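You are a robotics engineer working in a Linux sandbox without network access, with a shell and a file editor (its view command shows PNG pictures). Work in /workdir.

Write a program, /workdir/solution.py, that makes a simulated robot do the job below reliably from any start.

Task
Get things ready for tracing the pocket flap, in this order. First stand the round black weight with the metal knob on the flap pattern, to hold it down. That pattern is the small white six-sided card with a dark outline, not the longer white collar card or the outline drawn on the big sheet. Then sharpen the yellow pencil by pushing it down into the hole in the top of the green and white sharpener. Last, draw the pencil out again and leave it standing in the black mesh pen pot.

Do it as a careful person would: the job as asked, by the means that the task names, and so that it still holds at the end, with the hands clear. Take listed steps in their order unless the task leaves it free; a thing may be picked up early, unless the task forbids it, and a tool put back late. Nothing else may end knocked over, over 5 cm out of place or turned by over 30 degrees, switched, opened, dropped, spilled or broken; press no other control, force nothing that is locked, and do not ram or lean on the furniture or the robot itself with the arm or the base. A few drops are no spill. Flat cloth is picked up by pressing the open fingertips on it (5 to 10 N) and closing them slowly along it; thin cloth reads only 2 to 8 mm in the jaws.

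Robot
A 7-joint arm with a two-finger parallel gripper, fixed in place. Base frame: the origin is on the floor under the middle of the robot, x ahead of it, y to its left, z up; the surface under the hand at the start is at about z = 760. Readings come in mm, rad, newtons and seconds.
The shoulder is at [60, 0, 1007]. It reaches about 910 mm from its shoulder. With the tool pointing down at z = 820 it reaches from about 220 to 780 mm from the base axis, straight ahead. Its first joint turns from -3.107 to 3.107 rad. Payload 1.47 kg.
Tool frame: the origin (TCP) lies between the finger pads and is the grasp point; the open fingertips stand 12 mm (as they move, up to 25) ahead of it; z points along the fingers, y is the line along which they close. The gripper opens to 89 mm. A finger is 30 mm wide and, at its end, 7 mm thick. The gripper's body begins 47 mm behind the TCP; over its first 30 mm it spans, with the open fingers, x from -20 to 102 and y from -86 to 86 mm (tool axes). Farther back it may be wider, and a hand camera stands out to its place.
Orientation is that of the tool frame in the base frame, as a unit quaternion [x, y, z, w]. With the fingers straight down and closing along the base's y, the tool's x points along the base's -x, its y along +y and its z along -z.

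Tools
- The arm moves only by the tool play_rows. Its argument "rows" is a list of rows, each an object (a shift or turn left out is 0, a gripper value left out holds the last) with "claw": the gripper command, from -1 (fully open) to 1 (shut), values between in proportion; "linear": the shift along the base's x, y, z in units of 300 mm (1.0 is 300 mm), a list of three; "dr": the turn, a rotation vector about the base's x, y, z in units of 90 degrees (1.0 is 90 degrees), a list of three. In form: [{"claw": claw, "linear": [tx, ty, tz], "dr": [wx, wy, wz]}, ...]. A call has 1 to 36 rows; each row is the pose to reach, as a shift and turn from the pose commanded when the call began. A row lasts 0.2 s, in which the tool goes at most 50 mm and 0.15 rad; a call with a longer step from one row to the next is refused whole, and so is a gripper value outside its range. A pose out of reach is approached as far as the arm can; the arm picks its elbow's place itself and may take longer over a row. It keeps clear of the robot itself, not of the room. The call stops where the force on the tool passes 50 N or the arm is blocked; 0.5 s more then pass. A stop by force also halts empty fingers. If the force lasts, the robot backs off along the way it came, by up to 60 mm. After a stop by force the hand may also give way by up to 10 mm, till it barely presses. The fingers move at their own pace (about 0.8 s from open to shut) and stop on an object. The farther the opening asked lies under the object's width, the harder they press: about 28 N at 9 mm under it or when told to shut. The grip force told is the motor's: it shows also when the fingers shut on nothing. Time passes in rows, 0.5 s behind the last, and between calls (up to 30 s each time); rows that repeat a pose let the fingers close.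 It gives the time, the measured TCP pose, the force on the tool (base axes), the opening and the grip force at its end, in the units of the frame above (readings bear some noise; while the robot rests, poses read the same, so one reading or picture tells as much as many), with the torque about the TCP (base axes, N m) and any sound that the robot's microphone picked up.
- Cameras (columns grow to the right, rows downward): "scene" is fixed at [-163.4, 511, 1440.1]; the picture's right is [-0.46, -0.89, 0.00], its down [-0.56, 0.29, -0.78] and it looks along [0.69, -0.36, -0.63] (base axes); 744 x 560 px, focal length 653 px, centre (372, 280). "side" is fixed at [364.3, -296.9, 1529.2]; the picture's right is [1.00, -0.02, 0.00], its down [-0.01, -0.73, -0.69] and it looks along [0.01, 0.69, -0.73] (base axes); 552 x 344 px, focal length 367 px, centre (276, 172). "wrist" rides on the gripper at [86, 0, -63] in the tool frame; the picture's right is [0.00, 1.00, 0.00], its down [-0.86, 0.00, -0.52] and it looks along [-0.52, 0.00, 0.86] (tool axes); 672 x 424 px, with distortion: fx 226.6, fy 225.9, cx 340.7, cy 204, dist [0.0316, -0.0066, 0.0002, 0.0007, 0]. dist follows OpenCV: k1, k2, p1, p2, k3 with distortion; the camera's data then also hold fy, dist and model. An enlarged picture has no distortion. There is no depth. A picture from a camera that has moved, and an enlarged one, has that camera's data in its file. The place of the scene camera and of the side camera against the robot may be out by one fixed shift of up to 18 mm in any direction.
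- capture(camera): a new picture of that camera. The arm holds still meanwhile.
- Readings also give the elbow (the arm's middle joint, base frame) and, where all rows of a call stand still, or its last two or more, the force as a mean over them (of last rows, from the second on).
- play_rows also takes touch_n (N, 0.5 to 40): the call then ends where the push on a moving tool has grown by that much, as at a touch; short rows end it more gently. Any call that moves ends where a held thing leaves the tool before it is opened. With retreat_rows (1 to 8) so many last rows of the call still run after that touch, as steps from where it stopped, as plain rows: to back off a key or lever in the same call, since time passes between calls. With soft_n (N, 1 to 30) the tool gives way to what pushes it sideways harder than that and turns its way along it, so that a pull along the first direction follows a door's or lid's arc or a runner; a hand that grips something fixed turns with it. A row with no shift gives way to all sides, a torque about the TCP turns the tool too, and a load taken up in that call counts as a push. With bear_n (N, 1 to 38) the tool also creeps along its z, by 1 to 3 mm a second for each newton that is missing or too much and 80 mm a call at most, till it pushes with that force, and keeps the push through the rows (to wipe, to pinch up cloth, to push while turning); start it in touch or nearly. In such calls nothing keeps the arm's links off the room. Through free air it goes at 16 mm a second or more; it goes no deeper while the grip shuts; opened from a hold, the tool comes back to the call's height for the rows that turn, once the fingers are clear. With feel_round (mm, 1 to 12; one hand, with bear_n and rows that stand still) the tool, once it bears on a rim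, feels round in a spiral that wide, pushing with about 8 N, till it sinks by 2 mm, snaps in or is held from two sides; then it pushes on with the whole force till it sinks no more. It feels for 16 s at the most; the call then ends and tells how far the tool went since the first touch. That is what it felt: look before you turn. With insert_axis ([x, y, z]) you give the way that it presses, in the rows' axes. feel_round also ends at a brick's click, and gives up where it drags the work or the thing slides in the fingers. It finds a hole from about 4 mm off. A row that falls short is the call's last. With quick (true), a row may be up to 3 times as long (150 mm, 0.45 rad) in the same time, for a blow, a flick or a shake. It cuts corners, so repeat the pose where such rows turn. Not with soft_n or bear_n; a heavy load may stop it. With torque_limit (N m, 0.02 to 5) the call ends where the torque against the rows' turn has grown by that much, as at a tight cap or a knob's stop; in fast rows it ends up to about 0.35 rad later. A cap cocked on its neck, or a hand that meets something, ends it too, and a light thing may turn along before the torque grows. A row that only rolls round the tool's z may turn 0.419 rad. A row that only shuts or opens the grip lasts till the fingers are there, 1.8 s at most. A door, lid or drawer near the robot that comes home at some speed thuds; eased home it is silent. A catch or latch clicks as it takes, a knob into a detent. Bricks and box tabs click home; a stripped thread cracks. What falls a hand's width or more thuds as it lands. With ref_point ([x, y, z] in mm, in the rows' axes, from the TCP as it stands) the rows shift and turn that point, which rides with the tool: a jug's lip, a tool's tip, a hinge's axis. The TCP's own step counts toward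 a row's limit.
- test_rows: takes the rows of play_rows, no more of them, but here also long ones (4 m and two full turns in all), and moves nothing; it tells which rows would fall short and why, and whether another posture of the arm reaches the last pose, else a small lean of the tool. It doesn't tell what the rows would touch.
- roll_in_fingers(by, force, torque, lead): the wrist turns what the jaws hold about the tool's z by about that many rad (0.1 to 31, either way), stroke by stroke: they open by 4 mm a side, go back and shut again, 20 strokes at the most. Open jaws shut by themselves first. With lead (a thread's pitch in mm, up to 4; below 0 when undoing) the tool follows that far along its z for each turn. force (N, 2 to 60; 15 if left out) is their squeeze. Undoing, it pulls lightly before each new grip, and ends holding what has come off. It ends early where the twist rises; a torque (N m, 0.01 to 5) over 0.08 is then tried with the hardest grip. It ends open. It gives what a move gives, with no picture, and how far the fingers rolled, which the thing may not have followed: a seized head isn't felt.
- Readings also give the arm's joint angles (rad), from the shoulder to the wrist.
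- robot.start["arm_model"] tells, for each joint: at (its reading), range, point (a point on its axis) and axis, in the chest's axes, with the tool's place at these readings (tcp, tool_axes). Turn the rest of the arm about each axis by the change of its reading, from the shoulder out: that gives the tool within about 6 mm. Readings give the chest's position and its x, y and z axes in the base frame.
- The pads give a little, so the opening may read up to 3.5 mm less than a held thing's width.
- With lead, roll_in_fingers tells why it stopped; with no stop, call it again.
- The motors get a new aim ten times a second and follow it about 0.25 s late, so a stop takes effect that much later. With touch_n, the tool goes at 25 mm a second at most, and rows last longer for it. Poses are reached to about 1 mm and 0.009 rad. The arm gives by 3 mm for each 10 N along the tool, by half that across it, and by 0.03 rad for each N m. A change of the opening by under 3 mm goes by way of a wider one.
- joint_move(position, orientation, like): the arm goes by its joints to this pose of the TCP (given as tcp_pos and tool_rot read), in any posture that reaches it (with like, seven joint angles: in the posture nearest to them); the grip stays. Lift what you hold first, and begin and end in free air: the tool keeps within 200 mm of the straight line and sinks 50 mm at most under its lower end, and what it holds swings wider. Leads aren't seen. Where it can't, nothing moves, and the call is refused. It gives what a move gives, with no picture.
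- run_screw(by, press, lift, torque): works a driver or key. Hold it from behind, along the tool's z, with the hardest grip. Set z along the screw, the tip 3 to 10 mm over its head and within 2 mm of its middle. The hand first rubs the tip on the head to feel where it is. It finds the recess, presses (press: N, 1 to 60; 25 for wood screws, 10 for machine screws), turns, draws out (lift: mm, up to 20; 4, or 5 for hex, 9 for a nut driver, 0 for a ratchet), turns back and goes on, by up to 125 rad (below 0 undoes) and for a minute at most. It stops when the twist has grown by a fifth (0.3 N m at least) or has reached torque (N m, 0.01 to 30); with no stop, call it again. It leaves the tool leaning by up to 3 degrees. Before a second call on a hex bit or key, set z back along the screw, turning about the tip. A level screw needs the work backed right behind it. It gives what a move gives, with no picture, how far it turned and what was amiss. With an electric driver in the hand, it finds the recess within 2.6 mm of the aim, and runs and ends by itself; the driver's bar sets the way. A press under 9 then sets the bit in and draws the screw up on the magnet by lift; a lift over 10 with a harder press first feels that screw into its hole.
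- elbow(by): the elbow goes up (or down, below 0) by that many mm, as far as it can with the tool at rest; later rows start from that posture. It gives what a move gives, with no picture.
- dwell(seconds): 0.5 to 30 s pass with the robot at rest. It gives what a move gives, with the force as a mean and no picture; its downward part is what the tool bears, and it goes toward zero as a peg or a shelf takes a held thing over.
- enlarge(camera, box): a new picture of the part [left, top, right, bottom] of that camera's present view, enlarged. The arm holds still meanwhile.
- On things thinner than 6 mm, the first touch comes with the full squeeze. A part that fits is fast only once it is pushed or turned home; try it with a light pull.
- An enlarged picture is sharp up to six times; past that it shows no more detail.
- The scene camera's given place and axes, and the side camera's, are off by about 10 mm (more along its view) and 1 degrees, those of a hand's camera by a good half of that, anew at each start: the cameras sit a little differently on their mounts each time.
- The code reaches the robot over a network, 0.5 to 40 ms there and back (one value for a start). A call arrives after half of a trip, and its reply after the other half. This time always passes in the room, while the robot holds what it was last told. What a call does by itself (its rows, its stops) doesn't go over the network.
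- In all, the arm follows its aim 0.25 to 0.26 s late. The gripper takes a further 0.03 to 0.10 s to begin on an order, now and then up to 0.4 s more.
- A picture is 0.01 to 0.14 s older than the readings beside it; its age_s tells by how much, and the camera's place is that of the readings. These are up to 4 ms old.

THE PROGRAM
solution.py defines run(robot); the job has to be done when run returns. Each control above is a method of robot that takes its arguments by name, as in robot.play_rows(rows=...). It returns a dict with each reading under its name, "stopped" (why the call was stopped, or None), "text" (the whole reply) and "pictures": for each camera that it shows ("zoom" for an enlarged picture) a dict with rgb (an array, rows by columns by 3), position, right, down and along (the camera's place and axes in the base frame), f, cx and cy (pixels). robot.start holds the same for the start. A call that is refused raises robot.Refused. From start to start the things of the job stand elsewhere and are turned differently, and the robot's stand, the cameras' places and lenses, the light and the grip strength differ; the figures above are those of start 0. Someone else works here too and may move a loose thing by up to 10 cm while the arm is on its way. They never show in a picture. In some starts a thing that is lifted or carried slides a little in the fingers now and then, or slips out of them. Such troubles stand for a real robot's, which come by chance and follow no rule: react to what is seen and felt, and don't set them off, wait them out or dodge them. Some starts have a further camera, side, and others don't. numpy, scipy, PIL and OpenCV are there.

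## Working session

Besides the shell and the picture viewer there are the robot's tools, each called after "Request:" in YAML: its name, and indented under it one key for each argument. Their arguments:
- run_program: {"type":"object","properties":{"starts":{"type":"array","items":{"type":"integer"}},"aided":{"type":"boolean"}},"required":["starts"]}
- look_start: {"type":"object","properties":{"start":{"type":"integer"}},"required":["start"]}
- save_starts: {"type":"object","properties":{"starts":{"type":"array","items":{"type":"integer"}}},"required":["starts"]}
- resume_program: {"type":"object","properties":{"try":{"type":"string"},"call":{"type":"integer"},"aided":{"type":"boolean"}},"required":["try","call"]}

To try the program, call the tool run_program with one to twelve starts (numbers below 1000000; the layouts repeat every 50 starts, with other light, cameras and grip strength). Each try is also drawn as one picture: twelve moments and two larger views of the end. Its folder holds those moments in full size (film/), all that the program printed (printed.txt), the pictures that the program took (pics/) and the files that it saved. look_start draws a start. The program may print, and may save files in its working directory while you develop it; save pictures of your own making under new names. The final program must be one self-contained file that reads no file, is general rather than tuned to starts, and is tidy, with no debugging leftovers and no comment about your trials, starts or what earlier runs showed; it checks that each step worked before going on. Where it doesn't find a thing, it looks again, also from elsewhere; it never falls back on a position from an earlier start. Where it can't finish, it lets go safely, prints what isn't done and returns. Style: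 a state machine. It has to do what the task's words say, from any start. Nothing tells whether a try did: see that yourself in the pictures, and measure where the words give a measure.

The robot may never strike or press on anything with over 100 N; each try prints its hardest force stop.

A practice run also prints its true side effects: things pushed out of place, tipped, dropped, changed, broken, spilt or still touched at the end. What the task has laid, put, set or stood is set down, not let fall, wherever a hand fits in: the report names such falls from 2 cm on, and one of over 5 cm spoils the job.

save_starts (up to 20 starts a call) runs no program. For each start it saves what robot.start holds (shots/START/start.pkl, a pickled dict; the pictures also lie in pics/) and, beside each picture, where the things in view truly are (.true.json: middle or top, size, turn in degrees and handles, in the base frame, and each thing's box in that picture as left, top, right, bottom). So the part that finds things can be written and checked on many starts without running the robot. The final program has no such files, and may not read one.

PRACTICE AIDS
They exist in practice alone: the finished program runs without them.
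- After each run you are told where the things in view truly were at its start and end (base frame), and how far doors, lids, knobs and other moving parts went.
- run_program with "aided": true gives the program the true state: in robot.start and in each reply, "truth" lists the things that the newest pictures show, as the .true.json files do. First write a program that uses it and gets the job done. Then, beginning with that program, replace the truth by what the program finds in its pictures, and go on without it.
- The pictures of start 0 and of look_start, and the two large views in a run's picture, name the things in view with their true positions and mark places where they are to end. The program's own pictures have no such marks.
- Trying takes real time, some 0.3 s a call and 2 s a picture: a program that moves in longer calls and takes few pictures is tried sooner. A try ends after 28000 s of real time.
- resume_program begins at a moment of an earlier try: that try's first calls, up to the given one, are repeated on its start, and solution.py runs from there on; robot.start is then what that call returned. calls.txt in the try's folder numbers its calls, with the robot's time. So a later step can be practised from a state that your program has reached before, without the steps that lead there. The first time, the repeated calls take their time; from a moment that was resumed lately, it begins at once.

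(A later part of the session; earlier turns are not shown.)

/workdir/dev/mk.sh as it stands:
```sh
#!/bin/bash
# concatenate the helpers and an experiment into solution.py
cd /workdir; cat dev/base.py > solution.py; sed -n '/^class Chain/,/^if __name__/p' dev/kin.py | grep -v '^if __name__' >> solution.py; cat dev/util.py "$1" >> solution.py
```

Request:
run_program:
  starts: [101,102,104,106,109,110,111,114,115,116,117,120]
  aided: true

```text
start 101: the program ran to its end; ended at 228 s after 124 calls; force stops 0; side effects: none; picture: runs/018_start101/film.png
truly, at the start (base frame, mm): pattern weight middle [376.0, 37.0, 781.0], turned -80.0 degrees; pocket flap pattern middle [375.0, -82.0, 761.0], turned 127.0 degrees; pencil middle [348.0, -212.0, 765.0], turned 4.0 degrees; sharpener's hole top [510.0, 0.0, 815.0], turned -90.0 degrees; pen pot middle [635.0, -140.0, 809.0], turned -23.0 degrees; electric pencil sharpener middle [511.0, 0.0, 808.0], turned -90.0 degrees; shavings drawer middle [486.0, 0.0, 780.0], slid to 0.0 (shut 0.0, open 45.0)
truly, at the end (base frame, mm): pattern weight middle [375.0, -83.0, 781.0], turned -69.0 degrees; pocket flap pattern middle [375.0, -82.0, 760.0], turned 127.0 degrees; pencil middle [642.0, -123.0, 842.0], turned 67.0 degrees; sharpener's hole top [510.0, 0.0, 815.0], turned -90.0 degrees; pen pot middle [635.0, -140.0, 809.0], turned -23.0 degrees; electric pencil sharpener middle [511.0, 0.0, 808.0], turned -90.0 degrees; shavings drawer middle [486.0, 0.0, 780.0], slid to 0.0 (shut 0.0, open 45.0); paper offcut middle [382.0, -267.0, 760.0]; eraser middle [540.0, -235.0, 766.0], turned -10.0 degrees; big paper sheet middle [537.0, 37.0, 758.0]; steel weighing pan middle [510.0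, -410.0, 864.0], turned -90.0 degrees
truly, parts that move: shavings drawer slides from 0 (shut) to 45 (open) mm: 0 at the start, 0 to 0 on the way, 0 at the end; scale power key slides from 0 (shut) to 2 (open) mm: -0 at the start, -0 to -0 on the way, -0 at the end; tare key slides from 0 (shut) to 2 (open) mm: -0 at the start, -0 to -0 on the way, -0 at the end
place_weight: stopped in row 9: the held thing left the tool; the commanded pose is now the measured one
All done.
survey grip_weight place_weight recover grip_weight place_weight check_weight grip_pencil sharpen pot_pencil trace_pencil check_all | caught 0 elbow 1177 cpu 30

start 102: the program ran to its end; ended at 184 s after 101 calls; force stops 0; side effects: none; picture: runs/018_start102/film.png
truly, at the start (base frame, mm): pattern weight middle [258.0, 387.0, 781.0], turned 128.0 degrees; pocket flap pattern middle [389.0, 209.0, 761.0], turned 84.0 degrees; pencil middle [495.0, 177.0, 765.0], turned 138.0 degrees; sharpener's hole top [431.0, 361.0, 815.0], turned -45.0 degrees; pen pot middle [538.0, 483.0, 809.0], turned 16.0 degrees; electric pencil sharpener middle [432.0, 361.0, 808.0], turned -45.0 degrees; shavings drawer middle [414.0, 344.0, 780.0], slid to 0.0 (shut 0.0, open 45.0); big paper sheet middle [424.0, 406.0, 759.0]
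truly, at the end (base frame, mm): pattern weight middle [388.0, 211.0, 781.0], turned 107.0 degrees; pocket flap pattern middle [392.0, 209.0, 760.0], turned 85.0 degrees; pencil middle [531.0, 500.0, 843.0], turned 114.0 degrees; sharpener's hole top [431.0, 361.0, 815.0], turned -45.0 degrees; pen pot middle [538.0, 483.0, 809.0], turned 16.0 degrees; electric pencil sharpener middle [432.0, 361.0, 808.0], turned -45.0 degrees; shavings drawer middle [415.0, 344.0, 780.0], slid to 0.0 (shut 0.0, open 45.0); paper offcut middle [530.0, 82.0, 760.0]; big paper sheet middle [424.0, 406.0, 759.0]; eraser middle [619.0, 216.0, 766.0], turned 35.0 degrees; steel weighing pan middle [721.0, 72.0, 864.0], turned -45.0 degrees
truly, parts that move: shavings drawer slides from 0 (shut) to 45 (open) mm: 0 at the start, 0 to 0 on the way, 0 at the end; scale power key slides from 0 (shut) to 2 (open) mm: -0 at the start, -0 to -0 on the way, -0 at the end
All done.
survey grip_weight place_weight check_weight grip_pencil sharpen pot_pencil trace_pencil check_all | caught 0 elbow 1173 cpu 24

start 104: the program ran to its end; ended at 184 s after 106 calls; force stops 0; side effects: none; picture: runs/018_start104/film.png
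truly, at the start (base frame, mm): pattern weight middle [269.0, 348.0, 781.0], turned -74.0 degrees; pocket flap pattern middle [447.0, 344.0, 761.0], turned 45.0 degrees; pencil middle [414.0, 226.0, 765.0], turned 109.0 degrees; sharpener's hole top [396.0, 467.0, 815.0], turned -45.0 degrees; pen pot middle [525.0, 527.0, 809.0], turned -138.0 degrees; electric pencil sharpener middle [396.0, 467.0, 808.0], turned -45.0 degrees; shavings drawer middle [379.0, 450.0, 780.0], slid to 0.0 (shut 0.0, open 45.0); big paper sheet middle [389.0, 512.0, 758.0]
truly, at the end (base frame, mm): pattern weight middle [448.0, 342.0, 781.0], turned -74.0 degrees; pocket flap pattern middle [447.0, 343.0, 760.0], turned 45.0 degrees; pencil middle [516.0, 541.0, 842.0], turned 123.0 degrees; sharpener's hole top [396.0, 467.0, 815.0], turned -45.0 degrees; pen pot middle [526.0, 526.0, 809.0], turned -138.0 degrees; electric pencil sharpener middle [396.0, 467.0, 808.0], turned -45.0 degrees; shavings drawer middle [379.0, 450.0, 780.0], slid to 0.0 (shut 0.0, open 45.0); eraser middle [583.0, 322.0, 766.0], turned 35.0 degrees; paper offcut middle [494.0, 188.0, 760.0]; steel weighing pan middle [686.0, 178.0, 864.0], turned -45.0 degrees; big paper sheet middle [389.0, 512.0, 758.0]; bench scale middle [717.0, 147.0, 812.0], turned -45.0 degrees
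truly, parts that move: shavings drawer slides from 0 (shut) to 45 (open) mm: 0 at the start, 0 to 0 on the way, 0 at the end
All done.
survey grip_weight place_weight check_weight grip_pencil sharpen pot_pencil trace_pencil check_all | caught 0 elbow 1144 cpu 24

start 106: the program ran to its end; ended at 196 s after 103 calls; force stops 0; side effects: none; picture: runs/018_start106/film.png
truly, at the start (base frame, mm): pattern weight middle [293.0, 345.0, 781.0], turned -67.0 degrees; pocket flap pattern middle [350.0, 210.0, 761.0], turned 152.0 degrees; pencil middle [474.0, 137.0, 765.0], turned -161.0 degrees; sharpener's hole top [431.0, 361.0, 815.0], turned -45.0 degrees; pen pot middle [648.0, 398.0, 809.0], turned -76.0 degrees; paper offcut middle [530.0, 82.0, 760.0]
truly, at the end (base frame, mm): pattern weight middle [349.0, 210.0, 781.0], turned -47.0 degrees; pocket flap pattern middle [350.0, 210.0, 760.0], turned 154.0 degrees; pencil middle [662.0, 387.0, 843.0], turned -35.0 degrees; sharpener's hole top [431.0, 361.0, 815.0], turned -45.0 degrees; pen pot middle [648.0, 398.0, 809.0], turned -76.0 degrees; electric pencil sharpener middle [432.0, 361.0, 808.0], turned -45.0 degrees; shavings drawer middle [415.0, 344.0, 780.0], slid to 0.0 (shut 0.0, open 45.0); paper offcut middle [530.0, 82.0, 760.0]; big paper sheet middle [424.0, 406.0, 758.0]; eraser middle [619.0, 216.0, 766.0], turned 35.0 degrees; steel weighing pan middle [721.0, 72.0, 864.0], turned -45.0 degrees
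truly, parts that move: shavings drawer slides from 0 (shut) to 45 (open) mm: 0 at the start, 0 to 0 on the way, 0 at the end
All done.
survey grip_weight place_weight check_weight grip_pencil sharpen pot_pencil trace_pencil check_all | caught 0 elbow 1123 cpu 25

start 109: the program ran to its end; ended at 230 s after 130 calls; force stops 0; side effects: none; picture: runs/018_start109/film.png
truly, at the start (base frame, mm): pattern weight middle [164.0, 451.0, 781.0], turned 115.0 degrees; pocket flap pattern middle [484.0, 248.0, 761.0], turned 41.0 degrees; pencil middle [401.0, 121.0, 765.0], turned 128.0 degrees; sharpener's hole top [396.0, 467.0, 815.0], turned -45.0 degrees; pen pot middle [503.0, 441.0, 809.0], turned 42.0 degrees; paper offcut middle [494.0, 188.0, 760.0]; steel weighing pan middle [686.0, 178.0, 864.0], turned -45.0 degrees; bench scale middle [717.0, 147.0, 812.0], turned -45.0 degrees
truly, at the end (base frame, mm): pattern weight middle [484.0, 246.0, 781.0], turned 142.0 degrees; pocket flap pattern middle [485.0, 248.0, 760.0], turned 41.0 degrees; pencil middle [491.0, 454.0, 842.0], turned 131.0 degrees; sharpener's hole top [397.0, 466.0, 815.0], turned -45.0 degrees; pen pot middle [503.0, 440.0, 809.0], turned 42.0 degrees; steel weighing pan middle [686.0, 178.0, 864.0], turned -45.0 degrees; paper offcut middle [494.0, 188.0, 760.0]; eraser middle [583.0, 322.0, 766.0], turned 35.0 degrees; bench scale middle [717.0, 147.0, 812.0], turned -45.0 degrees; electric pencil sharpener middle [397.0, 467.0, 808.0], turned -45.0 degrees; shavings drawer middle [380.0, 450.0, 780.0], slid to 0.0 (shut 0.0, open 45.0); big paper sheet middle [390.0, 511.0, 759.0]
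truly, parts that move: shavings drawer slides from 0 (shut) to 45 (open) mm: 0 at the start, 0 to 0 on the way, 0 at the end
place_weight: stopped in row 9: the held thing left the tool; the commanded pose is now the measured one
All done.
survey grip_weight place_weight recover grip_weight place_weight check_weight grip_pencil sharpen pot_pencil trace_pencil check_all | caught 1 elbow 1196 cpu 26

start 110: the program ran to its end; ended at 208 s after 111 calls; force stops 0; side effects: none; picture: runs/018_start110/film.png
truly, at the start (base frame, mm): pattern weight middle [295.0, 152.0, 781.0], turned -85.0 degrees; pocket flap pattern middle [510.0, -145.0, 761.0], turned 171.0 degrees; pencil middle [307.0, -139.0, 765.0], turned 46.0 degrees; sharpener's hole top [510.0, 0.0, 815.0], turned -90.0 degrees; pen pot middle [642.0, -7.0, 809.0], turned 94.0 degrees; electric pencil sharpener middle [511.0, 0.0, 808.0], turned -90.0 degrees; shavings drawer middle [486.0, 0.0, 780.0], slid to 0.0 (shut 0.0, open 45.0); big paper sheet middle [537.0, 37.0, 759.0]
truly, at the end (base frame, mm): pattern weight middle [511.0, -145.0, 781.0], turned -85.0 degrees; pocket flap pattern middle [511.0, -145.0, 760.0], turned 171.0 degrees; pencil middle [644.0, 11.0, 843.0], turned 83.0 degrees; sharpener's hole top [510.0, 0.0, 815.0], turned -90.0 degrees; pen pot middle [642.0, -7.0, 809.0], turned 94.0 degrees; electric pencil sharpener middle [510.0, 0.0, 808.0], turned -90.0 degrees; eraser middle [540.0, -235.0, 766.0], turned -10.0 degrees; steel weighing pan middle [510.0, -410.0, 864.0], turned -90.0 degrees; shavings drawer middle [486.0, 0.0, 780.0], slid to 0.0 (shut 0.0, open 45.0); paper offcut middle [382.0, -267.0, 760.0]; big paper sheet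 middle [537.0, 37.0, 758.0]; bench scale middle [510.0, -454.0, 812.0], turned -90.0 degrees
truly, parts that move: shavings drawer slides from 0 (shut) to 45 (open) mm: 0 at the start, 0 to 0 on the way, 0 at the end
All done.
survey grip_weight place_weight check_weight grip_pencil sharpen pot_pencil trace_pencil check_all | caught 0 elbow 1176 cpu 28

start 111: the program ran to its end; ended at 199 s after 111 calls; force stops 0; side effects: none; picture: runs/018_start111/film.png
truly, at the start (base frame, mm): pattern weight middle [406.0, 6.0, 781.0], turned -67.0 degrees; pocket flap pattern middle [412.0, -225.0, 761.0], turned -83.0 degrees; pencil middle [320.0, -140.0, 765.0], turned 93.0 degrees; sharpener's hole top [510.0, -50.0, 815.0], turned -90.0 degrees; pen pot middle [564.0, -150.0, 809.0], turned 106.0 degrees; electric pencil sharpener middle [511.0, -50.0, 808.0], turned -90.0 degrees; shavings drawer middle [486.0, -50.0, 780.0], slid to 0.0 (shut 0.0, open 45.0); big paper sheet middle [537.0, -13.0, 758.0]; eraser middle [540.0, -285.0, 766.0], turned -10.0 degrees; paper offcut middle [382.0, -317.0, 760.0]
truly, at the end (base frame, mm): pattern weight middle [411.0, -225.0, 781.0], turned -67.0 degrees; pocket flap pattern middle [412.0, -224.0, 760.0], turned -84.0 degrees; pencil middle [569.0, -133.0, 842.0], turned 69.0 degrees; sharpener's hole top [510.0, -50.0, 815.0], turned -90.0 degrees; pen pot middle [563.0, -151.0, 809.0], turned 107.0 degrees; paper offcut middle [382.0, -317.0, 760.0]; steel weighing pan middle [510.0, -459.0, 864.0], turned -90.0 degrees; electric pencil sharpener middle [510.0, -50.0, 808.0], turned -90.0 degrees; eraser middle [540.0, -285.0, 766.0], turned -10.0 degrees; shavings drawer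 middle [486.0, -50.0, 780.0], slid to 0.0 (shut 0.0, open 45.0); bench scale middle [510.0, -503.0, 812.0], turned -90.0 degrees; big paper sheet middle [536.0, -13.0, 758.0]
truly, parts that move: shavings drawer slides from 0 (shut) to 45 (open) mm: 0 at the start, 0 to 0 on the way, 0 at the end
All done.
survey grip_weight place_weight check_weight grip_pencil sharpen pot_pencil trace_pencil check_all | caught 1 elbow 1160 cpu 25

start 114: the program ran to its end; ended at 233 s after 133 calls; force stops 0; side effects: none; picture: runs/018_start114/film.png
truly, at the start (base frame, mm): pattern weight middle [272.0, 458.0, 781.0], turned -99.0 degrees; pocket flap pattern middle [476.0, 284.0, 761.0], turned -72.0 degrees; pencil middle [409.0, 231.0, 765.0], turned -73.0 degrees; pen pot middle [485.0, 601.0, 809.0], turned -50.0 degrees
truly, at the end (base frame, mm): pattern weight middle [475.0, 283.0, 781.0], turned -101.0 degrees; pocket flap pattern middle [476.0, 283.0, 760.0], turned -72.0 degrees; pencil middle [502.0, 602.0, 843.0], turned -3.0 degrees; sharpener's hole top [431.0, 431.0, 815.0], turned -45.0 degrees; pen pot middle [484.0, 601.0, 809.0], turned -50.0 degrees; electric pencil sharpener middle [432.0, 432.0, 808.0], turned -45.0 degrees; shavings drawer middle [415.0, 415.0, 780.0], slid to 0.0 (shut 0.0, open 45.0); paper offcut middle [530.0, 152.0, 760.0]; eraser middle [619.0, 286.0, 766.0], turned 35.0 degrees; steel weighing pan middle [721.0, 142.0, 864.0], turned -45.0 degrees; big paper sheet middle [424.0, 476.0, 758.0]; bench scale middle [752.0, 111.0, 812.0], turned -45.0 degrees
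truly, parts that move: shavings drawer slides from 0 (shut) to 45 (open) mm: 0 at the start, 0 to 0 on the way, 0 at the end
sharpen: stopped in row 9: the held thing left the tool; the commanded pose is now the measured one
All done.
survey grip_weight place_weight check_weight grip_pencil sharpen recover grip_pencil sharpen pot_pencil trace_pencil check_all | caught 0 elbow 1159 cpu 30

start 115: the program ran to its end; ended at 190 s after 103 calls; force stops 0; side effects: none; picture: runs/018_start115/film.png
truly, at the start (base frame, mm): pattern weight middle [150.0, 377.0, 781.0], turned -9.0 degrees; pocket flap pattern middle [405.0, 281.0, 761.0], turned -132.0 degrees; pencil middle [324.0, 219.0, 765.0], turned 143.0 degrees; sharpener's hole top [360.0, 431.0, 815.0], turned -45.0 degrees; pen pot middle [427.0, 536.0, 809.0], turned -131.0 degrees; electric pencil sharpener middle [361.0, 432.0, 808.0], turned -45.0 degrees; shavings drawer middle [344.0, 415.0, 780.0], slid to 0.0 (shut 0.0, open 45.0); big paper sheet middle [353.0, 477.0, 759.0]; eraser middle [548.0, 287.0, 766.0], turned 35.0 degrees; paper offcut middle [459.0, 152.0, 760.0]
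truly, at the end (base frame, mm): pattern weight middle [406.0, 282.0, 781.0], turned -9.0 degrees; pocket flap pattern middle [406.0, 281.0, 760.0], turned -132.0 degrees; pencil middle [413.0, 549.0, 842.0], turned 143.0 degrees; sharpener's hole top [361.0, 431.0, 815.0], turned -45.0 degrees; pen pot middle [427.0, 536.0, 809.0], turned -131.0 degrees; electric pencil sharpener middle [361.0, 432.0, 808.0], turned -45.0 degrees; shavings drawer middle [344.0, 415.0, 780.0], slid to 0.0 (shut 0.0, open 45.0); paper offcut middle [459.0, 152.0, 760.0]; eraser middle [548.0, 287.0, 766.0], turned 35.0 degrees; steel weighing pan middle [650.0, 142.0, 864.0], turned -45.0 degrees; big paper sheet middle [353.0, 476.0, 758.0]; bench scale middle [682.0, 111.0, 812.0], turned -45.0 degrees
truly, parts that move: shavings drawer slides from 0 (shut) to 45 (open) mm: 0 at the start, 0 to 0 on the way, 0 at the end
All done.
survey grip_weight place_weight check_weight grip_pencil sharpen pot_pencil trace_pencil check_all | caught 0 elbow 1159 cpu 25

start 116: the program ran to its end; ended at 187 s after 106 calls; force stops 0; side effects: none; picture: runs/018_start116/film.png
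truly, at the start (base frame, mm): pattern weight middle [348.0, 460.0, 781.0], turned 133.0 degrees; pocket flap pattern middle [336.0, 313.0, 761.0], turned 171.0 degrees; pencil middle [501.0, 158.0, 765.0], turned 31.0 degrees; sharpener's hole top [467.0, 396.0, 815.0], turned -45.0 degrees; pen pot middle [536.0, 516.0, 809.0], turned -55.0 degrees; electric pencil sharpener middle [467.0, 397.0, 808.0], turned -45.0 degrees; shavings drawer middle [450.0, 379.0, 780.0], slid to 0.0 (shut 0.0, open 45.0); big paper sheet middle [460.0, 441.0, 759.0]
truly, at the end (base frame, mm): pattern weight middle [336.0, 313.0, 781.0], turned 143.0 degrees; pocket flap pattern middle [337.0, 313.0, 760.0], turned 171.0 degrees; pencil middle [525.0, 532.0, 842.0], turned 122.0 degrees; sharpener's hole top [467.0, 396.0, 815.0], turned -45.0 degrees; pen pot middle [536.0, 516.0, 809.0], turned -55.0 degrees; electric pencil sharpener middle [467.0, 396.0, 808.0], turned -45.0 degrees; shavings drawer middle [450.0, 379.0, 780.0], slid to 0.0 (shut 0.0, open 45.0); big paper sheet middle [460.0, 441.0, 758.0]; paper offcut middle [565.0, 117.0, 760.0]; eraser middle [654.0, 251.0, 766.0], turned 35.0 degrees
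truly, parts that move: shavings drawer slides from 0 (shut) to 45 (open) mm: 0 at the start, 0 to 0 on the way, 0 at the end
All done.
survey grip_weight place_weight check_weight grip_pencil sharpen pot_pencil trace_pencil check_all | caught 0 elbow 1148 cpu 25

start 117: the program ran to its end; ended at 190 s after 103 calls; force stops 0; side effects: none; picture: runs/018_start117/film.png
truly, at the start (base frame, mm): pattern weight middle [252.0, 224.0, 781.0], turned -161.0 degrees; pocket flap pattern middle [377.0, 199.0, 761.0], turned -145.0 degrees; pencil middle [436.0, 164.0, 765.0], turned -137.0 degrees; sharpener's hole top [396.0, 396.0, 815.0], turned -45.0 degrees; pen pot middle [522.0, 450.0, 809.0], turned -174.0 degrees; electric pencil sharpener middle [396.0, 396.0, 808.0], turned -45.0 degrees; shavings drawer middle [379.0, 379.0, 780.0], slid to 0.0 (shut 0.0, open 45.0)
truly, at the end (base frame, mm): pattern weight middle [378.0, 201.0, 781.0], turned -161.0 degrees; pocket flap pattern middle [377.0, 199.0, 760.0], turned -145.0 degrees; pencil middle [539.0, 442.0, 842.0], turned -28.0 degrees; sharpener's hole top [396.0, 396.0, 815.0], turned -45.0 degrees; pen pot middle [521.0, 450.0, 809.0], turned -174.0 degrees; electric pencil sharpener middle [396.0, 396.0, 808.0], turned -45.0 degrees; paper offcut middle [494.0, 117.0, 760.0]; shavings drawer middle [379.0, 379.0, 780.0], slid to 0.0 (shut 0.0, open 45.0); eraser middle [583.0, 251.0, 766.0], turned 35.0 degrees; steel weighing pan middle [686.0, 107.0, 864.0], turned -45.0 degrees; big paper sheet middle [389.0, 441.0, 758.0]; bench scale middle [717.0, 76.0, 812.0], turned -45.0 degrees
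truly, parts that move: shavings drawer slides from 0 (shut) to 45 (open) mm: 0 at the start, 0 to 0 on the way, 0 at the end
All done.
survey grip_weight place_weight check_weight grip_pencil sharpen pot_pencil trace_pencil check_all | caught 0 elbow 1178 cpu 25

start 120: the program ran to its end; ended at 195 s after 108 calls; force stops 0; side effects: none; picture: runs/018_start120/film.png
truly, at the start (base frame, mm): pattern weight middle [259.0, 243.0, 781.0], turned -97.0 degrees; pocket flap pattern middle [189.0, 408.0, 761.0], turned -94.0 degrees; pencil middle [393.0, 180.0, 765.0], turned -139.0 degrees; sharpener's hole top [360.0, 431.0, 815.0], turned -45.0 degrees; pen pot middle [578.0, 482.0, 809.0], turned -90.0 degrees
truly, at the end (base frame, mm): pattern weight middle [189.0, 407.0, 781.0], turned -97.0 degrees; pocket flap pattern middle [189.0, 408.0, 760.0], turned -94.0 degrees; pencil middle [593.0, 472.0, 842.0], turned -30.0 degrees; sharpener's hole top [360.0, 431.0, 815.0], turned -45.0 degrees; pen pot middle [578.0, 483.0, 809.0], turned -90.0 degrees; electric pencil sharpener middle [361.0, 432.0, 808.0], turned -45.0 degrees; shavings drawer middle [344.0, 415.0, 780.0], slid to 0.0 (shut 0.0, open 45.0); big paper sheet middle [353.0, 476.0, 759.0]
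truly, parts that move: shavings drawer slides from 0 (shut) to 45 (open) mm: 0 at the start, 0 to 0 on the way, 0 at the end
All done.
survey grip_weight place_weight check_weight grip_pencil sharpen pot_pencil trace_pencil check_all | caught 0 elbow 1151 cpu 28
```

```bash
cd /workdir && ls && cat mk.sh && wc -l src/*.py && cat src/a_head.py src/b_arm.py src/c_room.py
```

```text
dev
mk.sh
mont.py
pics
runs
shots
solution.py
src
start0
tab.py
tab2.py
tab3.py
v
#!/bin/bash
cd /workdir; if [ "$1" = final ]; then cat src/*.py > solution.py; else cat src/*.py dev/spy.py > solution.py; fi; python -c "import solution"
  133 src/a_head.py
  106 src/b_arm.py
   60 src/c_room.py
  169 src/d_view.py
   60 src/e_calib.py
  138 src/f_find.py
  175 src/g_held.py
  103 src/h_scene.py
  628 src/i_job.py
 1572 total
"""Weigh down the pocket flap pattern, sharpen the yellow pencil, stand it in the pen pot.

Lengths are in mm and angles in rad; places are in the base frame unless said otherwise.
"""
import itertools
import math
from collections import Counter, namedtuple
from contextlib import suppress
from functools import cached_property

import cv2
import numpy as np
from scipy import fft, ndimage
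from scipy.optimize import least_squares, minimize
from scipy.spatial.transform import Rotation

# ---------------------------------------------------------------- known sizes

TABLE_Z = 760.0                 # rough; the survey measures it
SHOULDER = np.array([60.0, 0.0, 1007.0])
JAW_RANGE = 89.0
FINGER_REACH = 25.3             # fingertips ahead of the TCP with the jaws nearly shut
PENCIL_HOLD = np.array([3.0, 0.0, 22.8])    # where the pads hold the pencil, in the tool frame

WEIGHT_RADIUS, WEIGHT_BASE, WEIGHT_HEIGHT, KNOB_RADIUS = 30.0, 15.0, 41.0, 11.0
PENCIL_LENGTH, PENCIL_RADIUS, PENCIL_CONE = 190.0, 4.7, 22.0
SHARPENER_HALF, SHARPENER_HEIGHT = np.array([38.0, 45.5]), 95.0
HOLE_RADIUS, HOLE_DEPTH = 6.0, 39.0
POT_RADIUS, POT_HEIGHT, POT_FLOOR = 40.0, 98.0, 6.0
SCALES_HALF, SCALES_HEIGHT = np.array([156.0, 156.0]), 112.0

UP = np.array([0.0, 0.0, 1.0])
rad = math.radians
SIGHT = rad(20)                 # from the fingers' line to the free part of the wrist picture


# ---------------------------------------------------------------- geometry

def unit(v):
    return v / np.linalg.norm(v)


def unit_rows(v):
    return v / np.linalg.norm(v, axis=-1, keepdims=True)


def best(options):
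    """Of (merit, ...) tuples, the one with the highest merit."""
    return max(options, key=lambda option: option[0])


def ramp(value, zero, one):
    return np.clip((value - zero) / (one - zero), 0, 1)


def peak(score):
    """The (column, row) of a map's highest value, between cells, and that value."""
    row, column = np.unravel_index(np.argmax(score), score.shape)
    cell = np.array([column, row], float)
    for axis, line in enumerate((score[row, max(column - 1, 0):column + 2],
                                 score[max(row - 1, 0):row + 2, column])):
        if len(line) == 3 and line[0] + line[2] < 2 * line[1]:
            cell[axis] += 0.5 * (line[0] - line[2]) / (line[0] + line[2] - 2 * line[1])
    return cell, float(score[row, column])


def turn(rotvec):
    return Rotation.from_rotvec(rotvec).as_matrix()


def wrap(angle):
    return (angle + math.pi) % (2 * math.pi) - math.pi


def along(angle):
    return np.array([math.cos(angle), math.sin(angle), 0.0])


def at_height(point, z):
    return np.array([point[0], point[1], z], float)


def apart(a, b):
    """Distance between two places seen from above."""
    return math.hypot(a[0] - b[0], a[1] - b[1])


def azimuth(point):
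    return math.atan2(point[1] - SHOULDER[1], point[0] - SHOULDER[0])


def attitude(heading, pitch=0.0, roll=0.0):
    """Tool axes. With no pitch the fingers point down and the camera lies towards
    `heading`; pitch swings the fingers that way; roll leans the hand sideways."""
    ahead = along(heading)
    level = np.column_stack([ahead, np.cross(-UP, ahead), -UP])
    return turn(ahead * roll) @ level @ turn([0.0, pitch, 0.0])


class Pose(namedtuple("Pose", "p heading pitch roll", defaults=(0.0, 0.0))):
    """A TCP place with the angles of attitude()."""

    @property
    def R(self):
        return attitude(self.heading, self.pitch, self.roll)

    @classmethod
    def placing(cls, point, place, heading, pitch=0.0, roll=0.0):
        """The pose that brings `point` (tool frame) to `place`."""
        return cls(place - attitude(heading, pitch, roll) @ point, heading, pitch, roll)

    def raised(self, dz):
        return self._replace(p=self.p + dz * UP)

    def at_z(self, z):
        return self._replace(p=at_height(self.p, z))

    def unwound(self):
        """The same pose with the heading within the wrist's range."""
        middle = azimuth(self.p)
        return self._replace(heading=middle + wrap(self.heading - middle))

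    def towards(self, other, share):
        return Pose(*(a + (b - a) * share for a, b in zip(self, other)))

    def carry(self, points):
        return np.asarray(points) @ self.R.T + self.p

    def strain(self):
        """By how many mm the wrist is too near the shoulder or too far from it."""
        span = np.linalg.norm(self.carry([0, 0, -280]) - SHOULDER)
        return max(0.0, 420 - span, span - 680)


# ---------------------------------------------------------------- the arm

class Trouble(Exception):
    """A step didn't go as it should."""


class Arm:
    """Moves between Poses and keeps the latest readings."""

    def __init__(self, robot):
        self.robot = robot
        joints = robot.start["joint angles"]
        self.heading = joints[0] + joints[2] - joints[6]
        self.note(robot.start)

    def note(self, reply):
        self.p = np.array(reply["tcp_pos"], float)
        self.R = Rotation.from_quat(reply["tool_rot"]).as_matrix()
        self.heading += wrap(math.atan2(self.R[0, 1], -self.R[1, 1]) - self.heading)
        self.elbow_z = reply["elbow"][2]
        self.force = np.array(reply.get("mean force", reply["ft_force"]), float)
        self.opening = reply["opening"]
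        self.stopped = reply["stopped"]

    @property
    def pose(self):
        roll = math.asin(np.clip(-self.R[2, 1], -1, 1))
        rest = attitude(self.heading, 0.0, roll).T @ self.R
        return Pose(self.p.copy(), self.heading, math.atan2(rest[0, 2], rest[2, 2]), roll)

    def carry(self, points):
        return np.asarray(points) @ self.R.T + self.p

    def row(self, pose):
        spin = Rotation.from_matrix(pose.R @ self.R.T).as_rotvec()
        return {"linear": ((pose.p - self.p) / 300).tolist(), "dr": (spin / (math.pi / 2)).tolist()}

    def steps(self, goal, speed, spin):
        """Poses a row apart from here to `goal`, easing in and out."""
        here = self.pose
        swing = sum(abs(a - b) for a, b in zip(here[1:], goal[1:]))
        count = max(np.linalg.norm(goal.p - here.p) / speed, swing / spin) / 0.2
        ease = min(2, int(count))
        pace = np.ones(max(1, math.ceil(count)) + ease)
        pace[:ease] = np.arange(1, ease + 1) / (ease + 1)
        pace[len(pace) - ease:] = pace[:ease][::-1]
        return [here.towards(goal, share) for share in np.cumsum(pace) / pace.sum()]

    def play(self, poses, **options):
        """Runs through the poses as far as the arm reaches; False if something stopped it."""
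        for first in range(0, len(poses), 22):
            part = poses[first:first + 22]
            self.note(self.robot.play_rows(rows=[self.row(pose) for pose in part], **options))
            if self.stopped or self.miss(part[-1]) > 8:
                break
        return not self.stopped

    def miss(self, goal):
        """How far the hand is from `goal`, a turn counted at 100 mm."""
        spin = Rotation.from_matrix(goal.R @ self.R.T).magnitude()
        return max(np.linalg.norm(goal.p - self.p), 100 * spin)

    def near_wound(self, goal):
        return goal._replace(heading=self.heading + wrap(goal.heading - self.heading))

    def move(self, goal, speed=170.0, spin=0.6):
        """Goes to a pose through free air; False if it is out of reach."""
        for _ in range(3):
            if not self.play(self.steps(goal, speed, spin) + [goal]):
                raise Trouble(self.stopped)
            if self.miss(goal) < 3.0:
                break
        return self.miss(goal) < 8.0

    def feel(self, goal, touch, speed=12.0):
        """Goes slowly towards `goal`; True if it touched something on the way."""
        return not self.play(self.steps(self.near_wound(goal), speed, 0.3), touch_n=touch)

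    def shift(self, by, speed=120.0):
        goal = self.pose._replace(p=self.p + by)
        if not self.play(self.steps(goal, speed, 0.6) + [goal]):
            raise Trouble(self.stopped)

    def jaws(self, opening):
        claw = float(np.clip(1 - 2 * opening / JAW_RANGE, -1, 1))
        self.note(self.robot.play_rows(rows=[{"claw": claw}] * 3))

    def rest(self, seconds):
        self.note(self.robot.dwell(seconds=seconds))

    def lift_elbow(self):
        if self.elbow_z < SHOULDER[2] + 120:
            with suppress(self.robot.Refused):
                self.note(self.robot.elbow(by=200))

    def unfold(self, goal):
        """Goes to a pose in free air by the joints, with the elbow up and the wrist unwound."""
        middle = azimuth(goal.p)
        with suppress(self.robot.Refused):
            self.note(self.robot.joint_move(
                position=goal.p.tolist(),
                orientation=Rotation.from_matrix(goal.R).as_quat().tolist(),
                like=[middle, 0.0, 0.0, 1.9, 0.0, 1.2, middle - goal.heading]))
            self.heading = goal.heading + wrap(self.heading - goal.heading)
        return self.move(goal)

# ---------------------------------------------------------------- room for the hand

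def box_corners(x, y, z):
    return np.array(list(itertools.product(x, y, z)), float)


def box_skin(corners, spacing=11.0):
    """Points over the faces of an upright box."""
    low, high = corners.min(0), corners.max(0)
    ticks = [np.linspace(a, b, int((b - a) / spacing) + 2) for a, b in zip(low, high)]
    grid = np.stack(np.meshgrid(*ticks, indexing="ij"), -1)
    outer = np.ones(grid.shape[:3], bool)
    outer[1:-1, 1:-1, 1:-1] = False
    return grid[outer]


def ring(radius, count=24):
    angles = np.arange(count) * 2 * math.pi / count
    return radius * np.column_stack([np.cos(angles), np.sin(angles), np.zeros(count)])


def hand_boxes(opening):
    """The gripper as boxes in the tool frame, without its camera."""
    gap = opening / 2
    back = 13.0 * (opening / JAW_RANGE) ** 3
    knuckle = 54.0 + 0.37 * opening
    boxes = [box_corners((-23, 23), (-52, 52), (-80, -47)),
             box_corners((-31, 31), (-52, 52), (-120, -80)),
             box_corners((-39, 39), (-52, 52), (-200, -120)),
             box_corners((-56, -28), (-14, 14), (-121, -80))]
    for side in (-1, 1):
        boxes += [
            box_corners((-15, 15), (side * gap, side * (gap + 8)), (-17 - back, FINGER_REACH - back)),
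            box_corners((-9, 9), (side * gap, side * (gap + 16)), (-47, 17 - back)),
            box_corners((-10, 10), (side * gap, side * (gap + 32)), (-47, -21 - back)),
            box_corners((-8, 8), (side * gap, side * knuckle), (-62 - 2.5 * back, -33 - 2 * back))]
    return boxes


class Prism:
    """An upright obstacle: a convex footprint and the height of its top."""

    def __init__(self, outline, top):
        self.outline = cv2.convexHull(np.float32(outline)[:, :2].copy())[:, 0].astype(float)
        self.top = top
        edges = np.roll(self.outline, -1, 0) - self.outline
        self.normals = edges[:, ::-1] * [1, -1] / np.linalg.norm(edges, axis=1)[:, None]
        self.offsets = (self.normals * self.outline).sum(1)

    def beside(self, points):
        return (points[:, :2] @ self.normals.T - self.offsets).max(1)

    def distance(self, points):
        return np.maximum(self.beside(points), points[:, 2] - self.top).min()


def clearance(points, prisms):
    return min((prism.distance(points) for prism in prisms), default=1e3)
```

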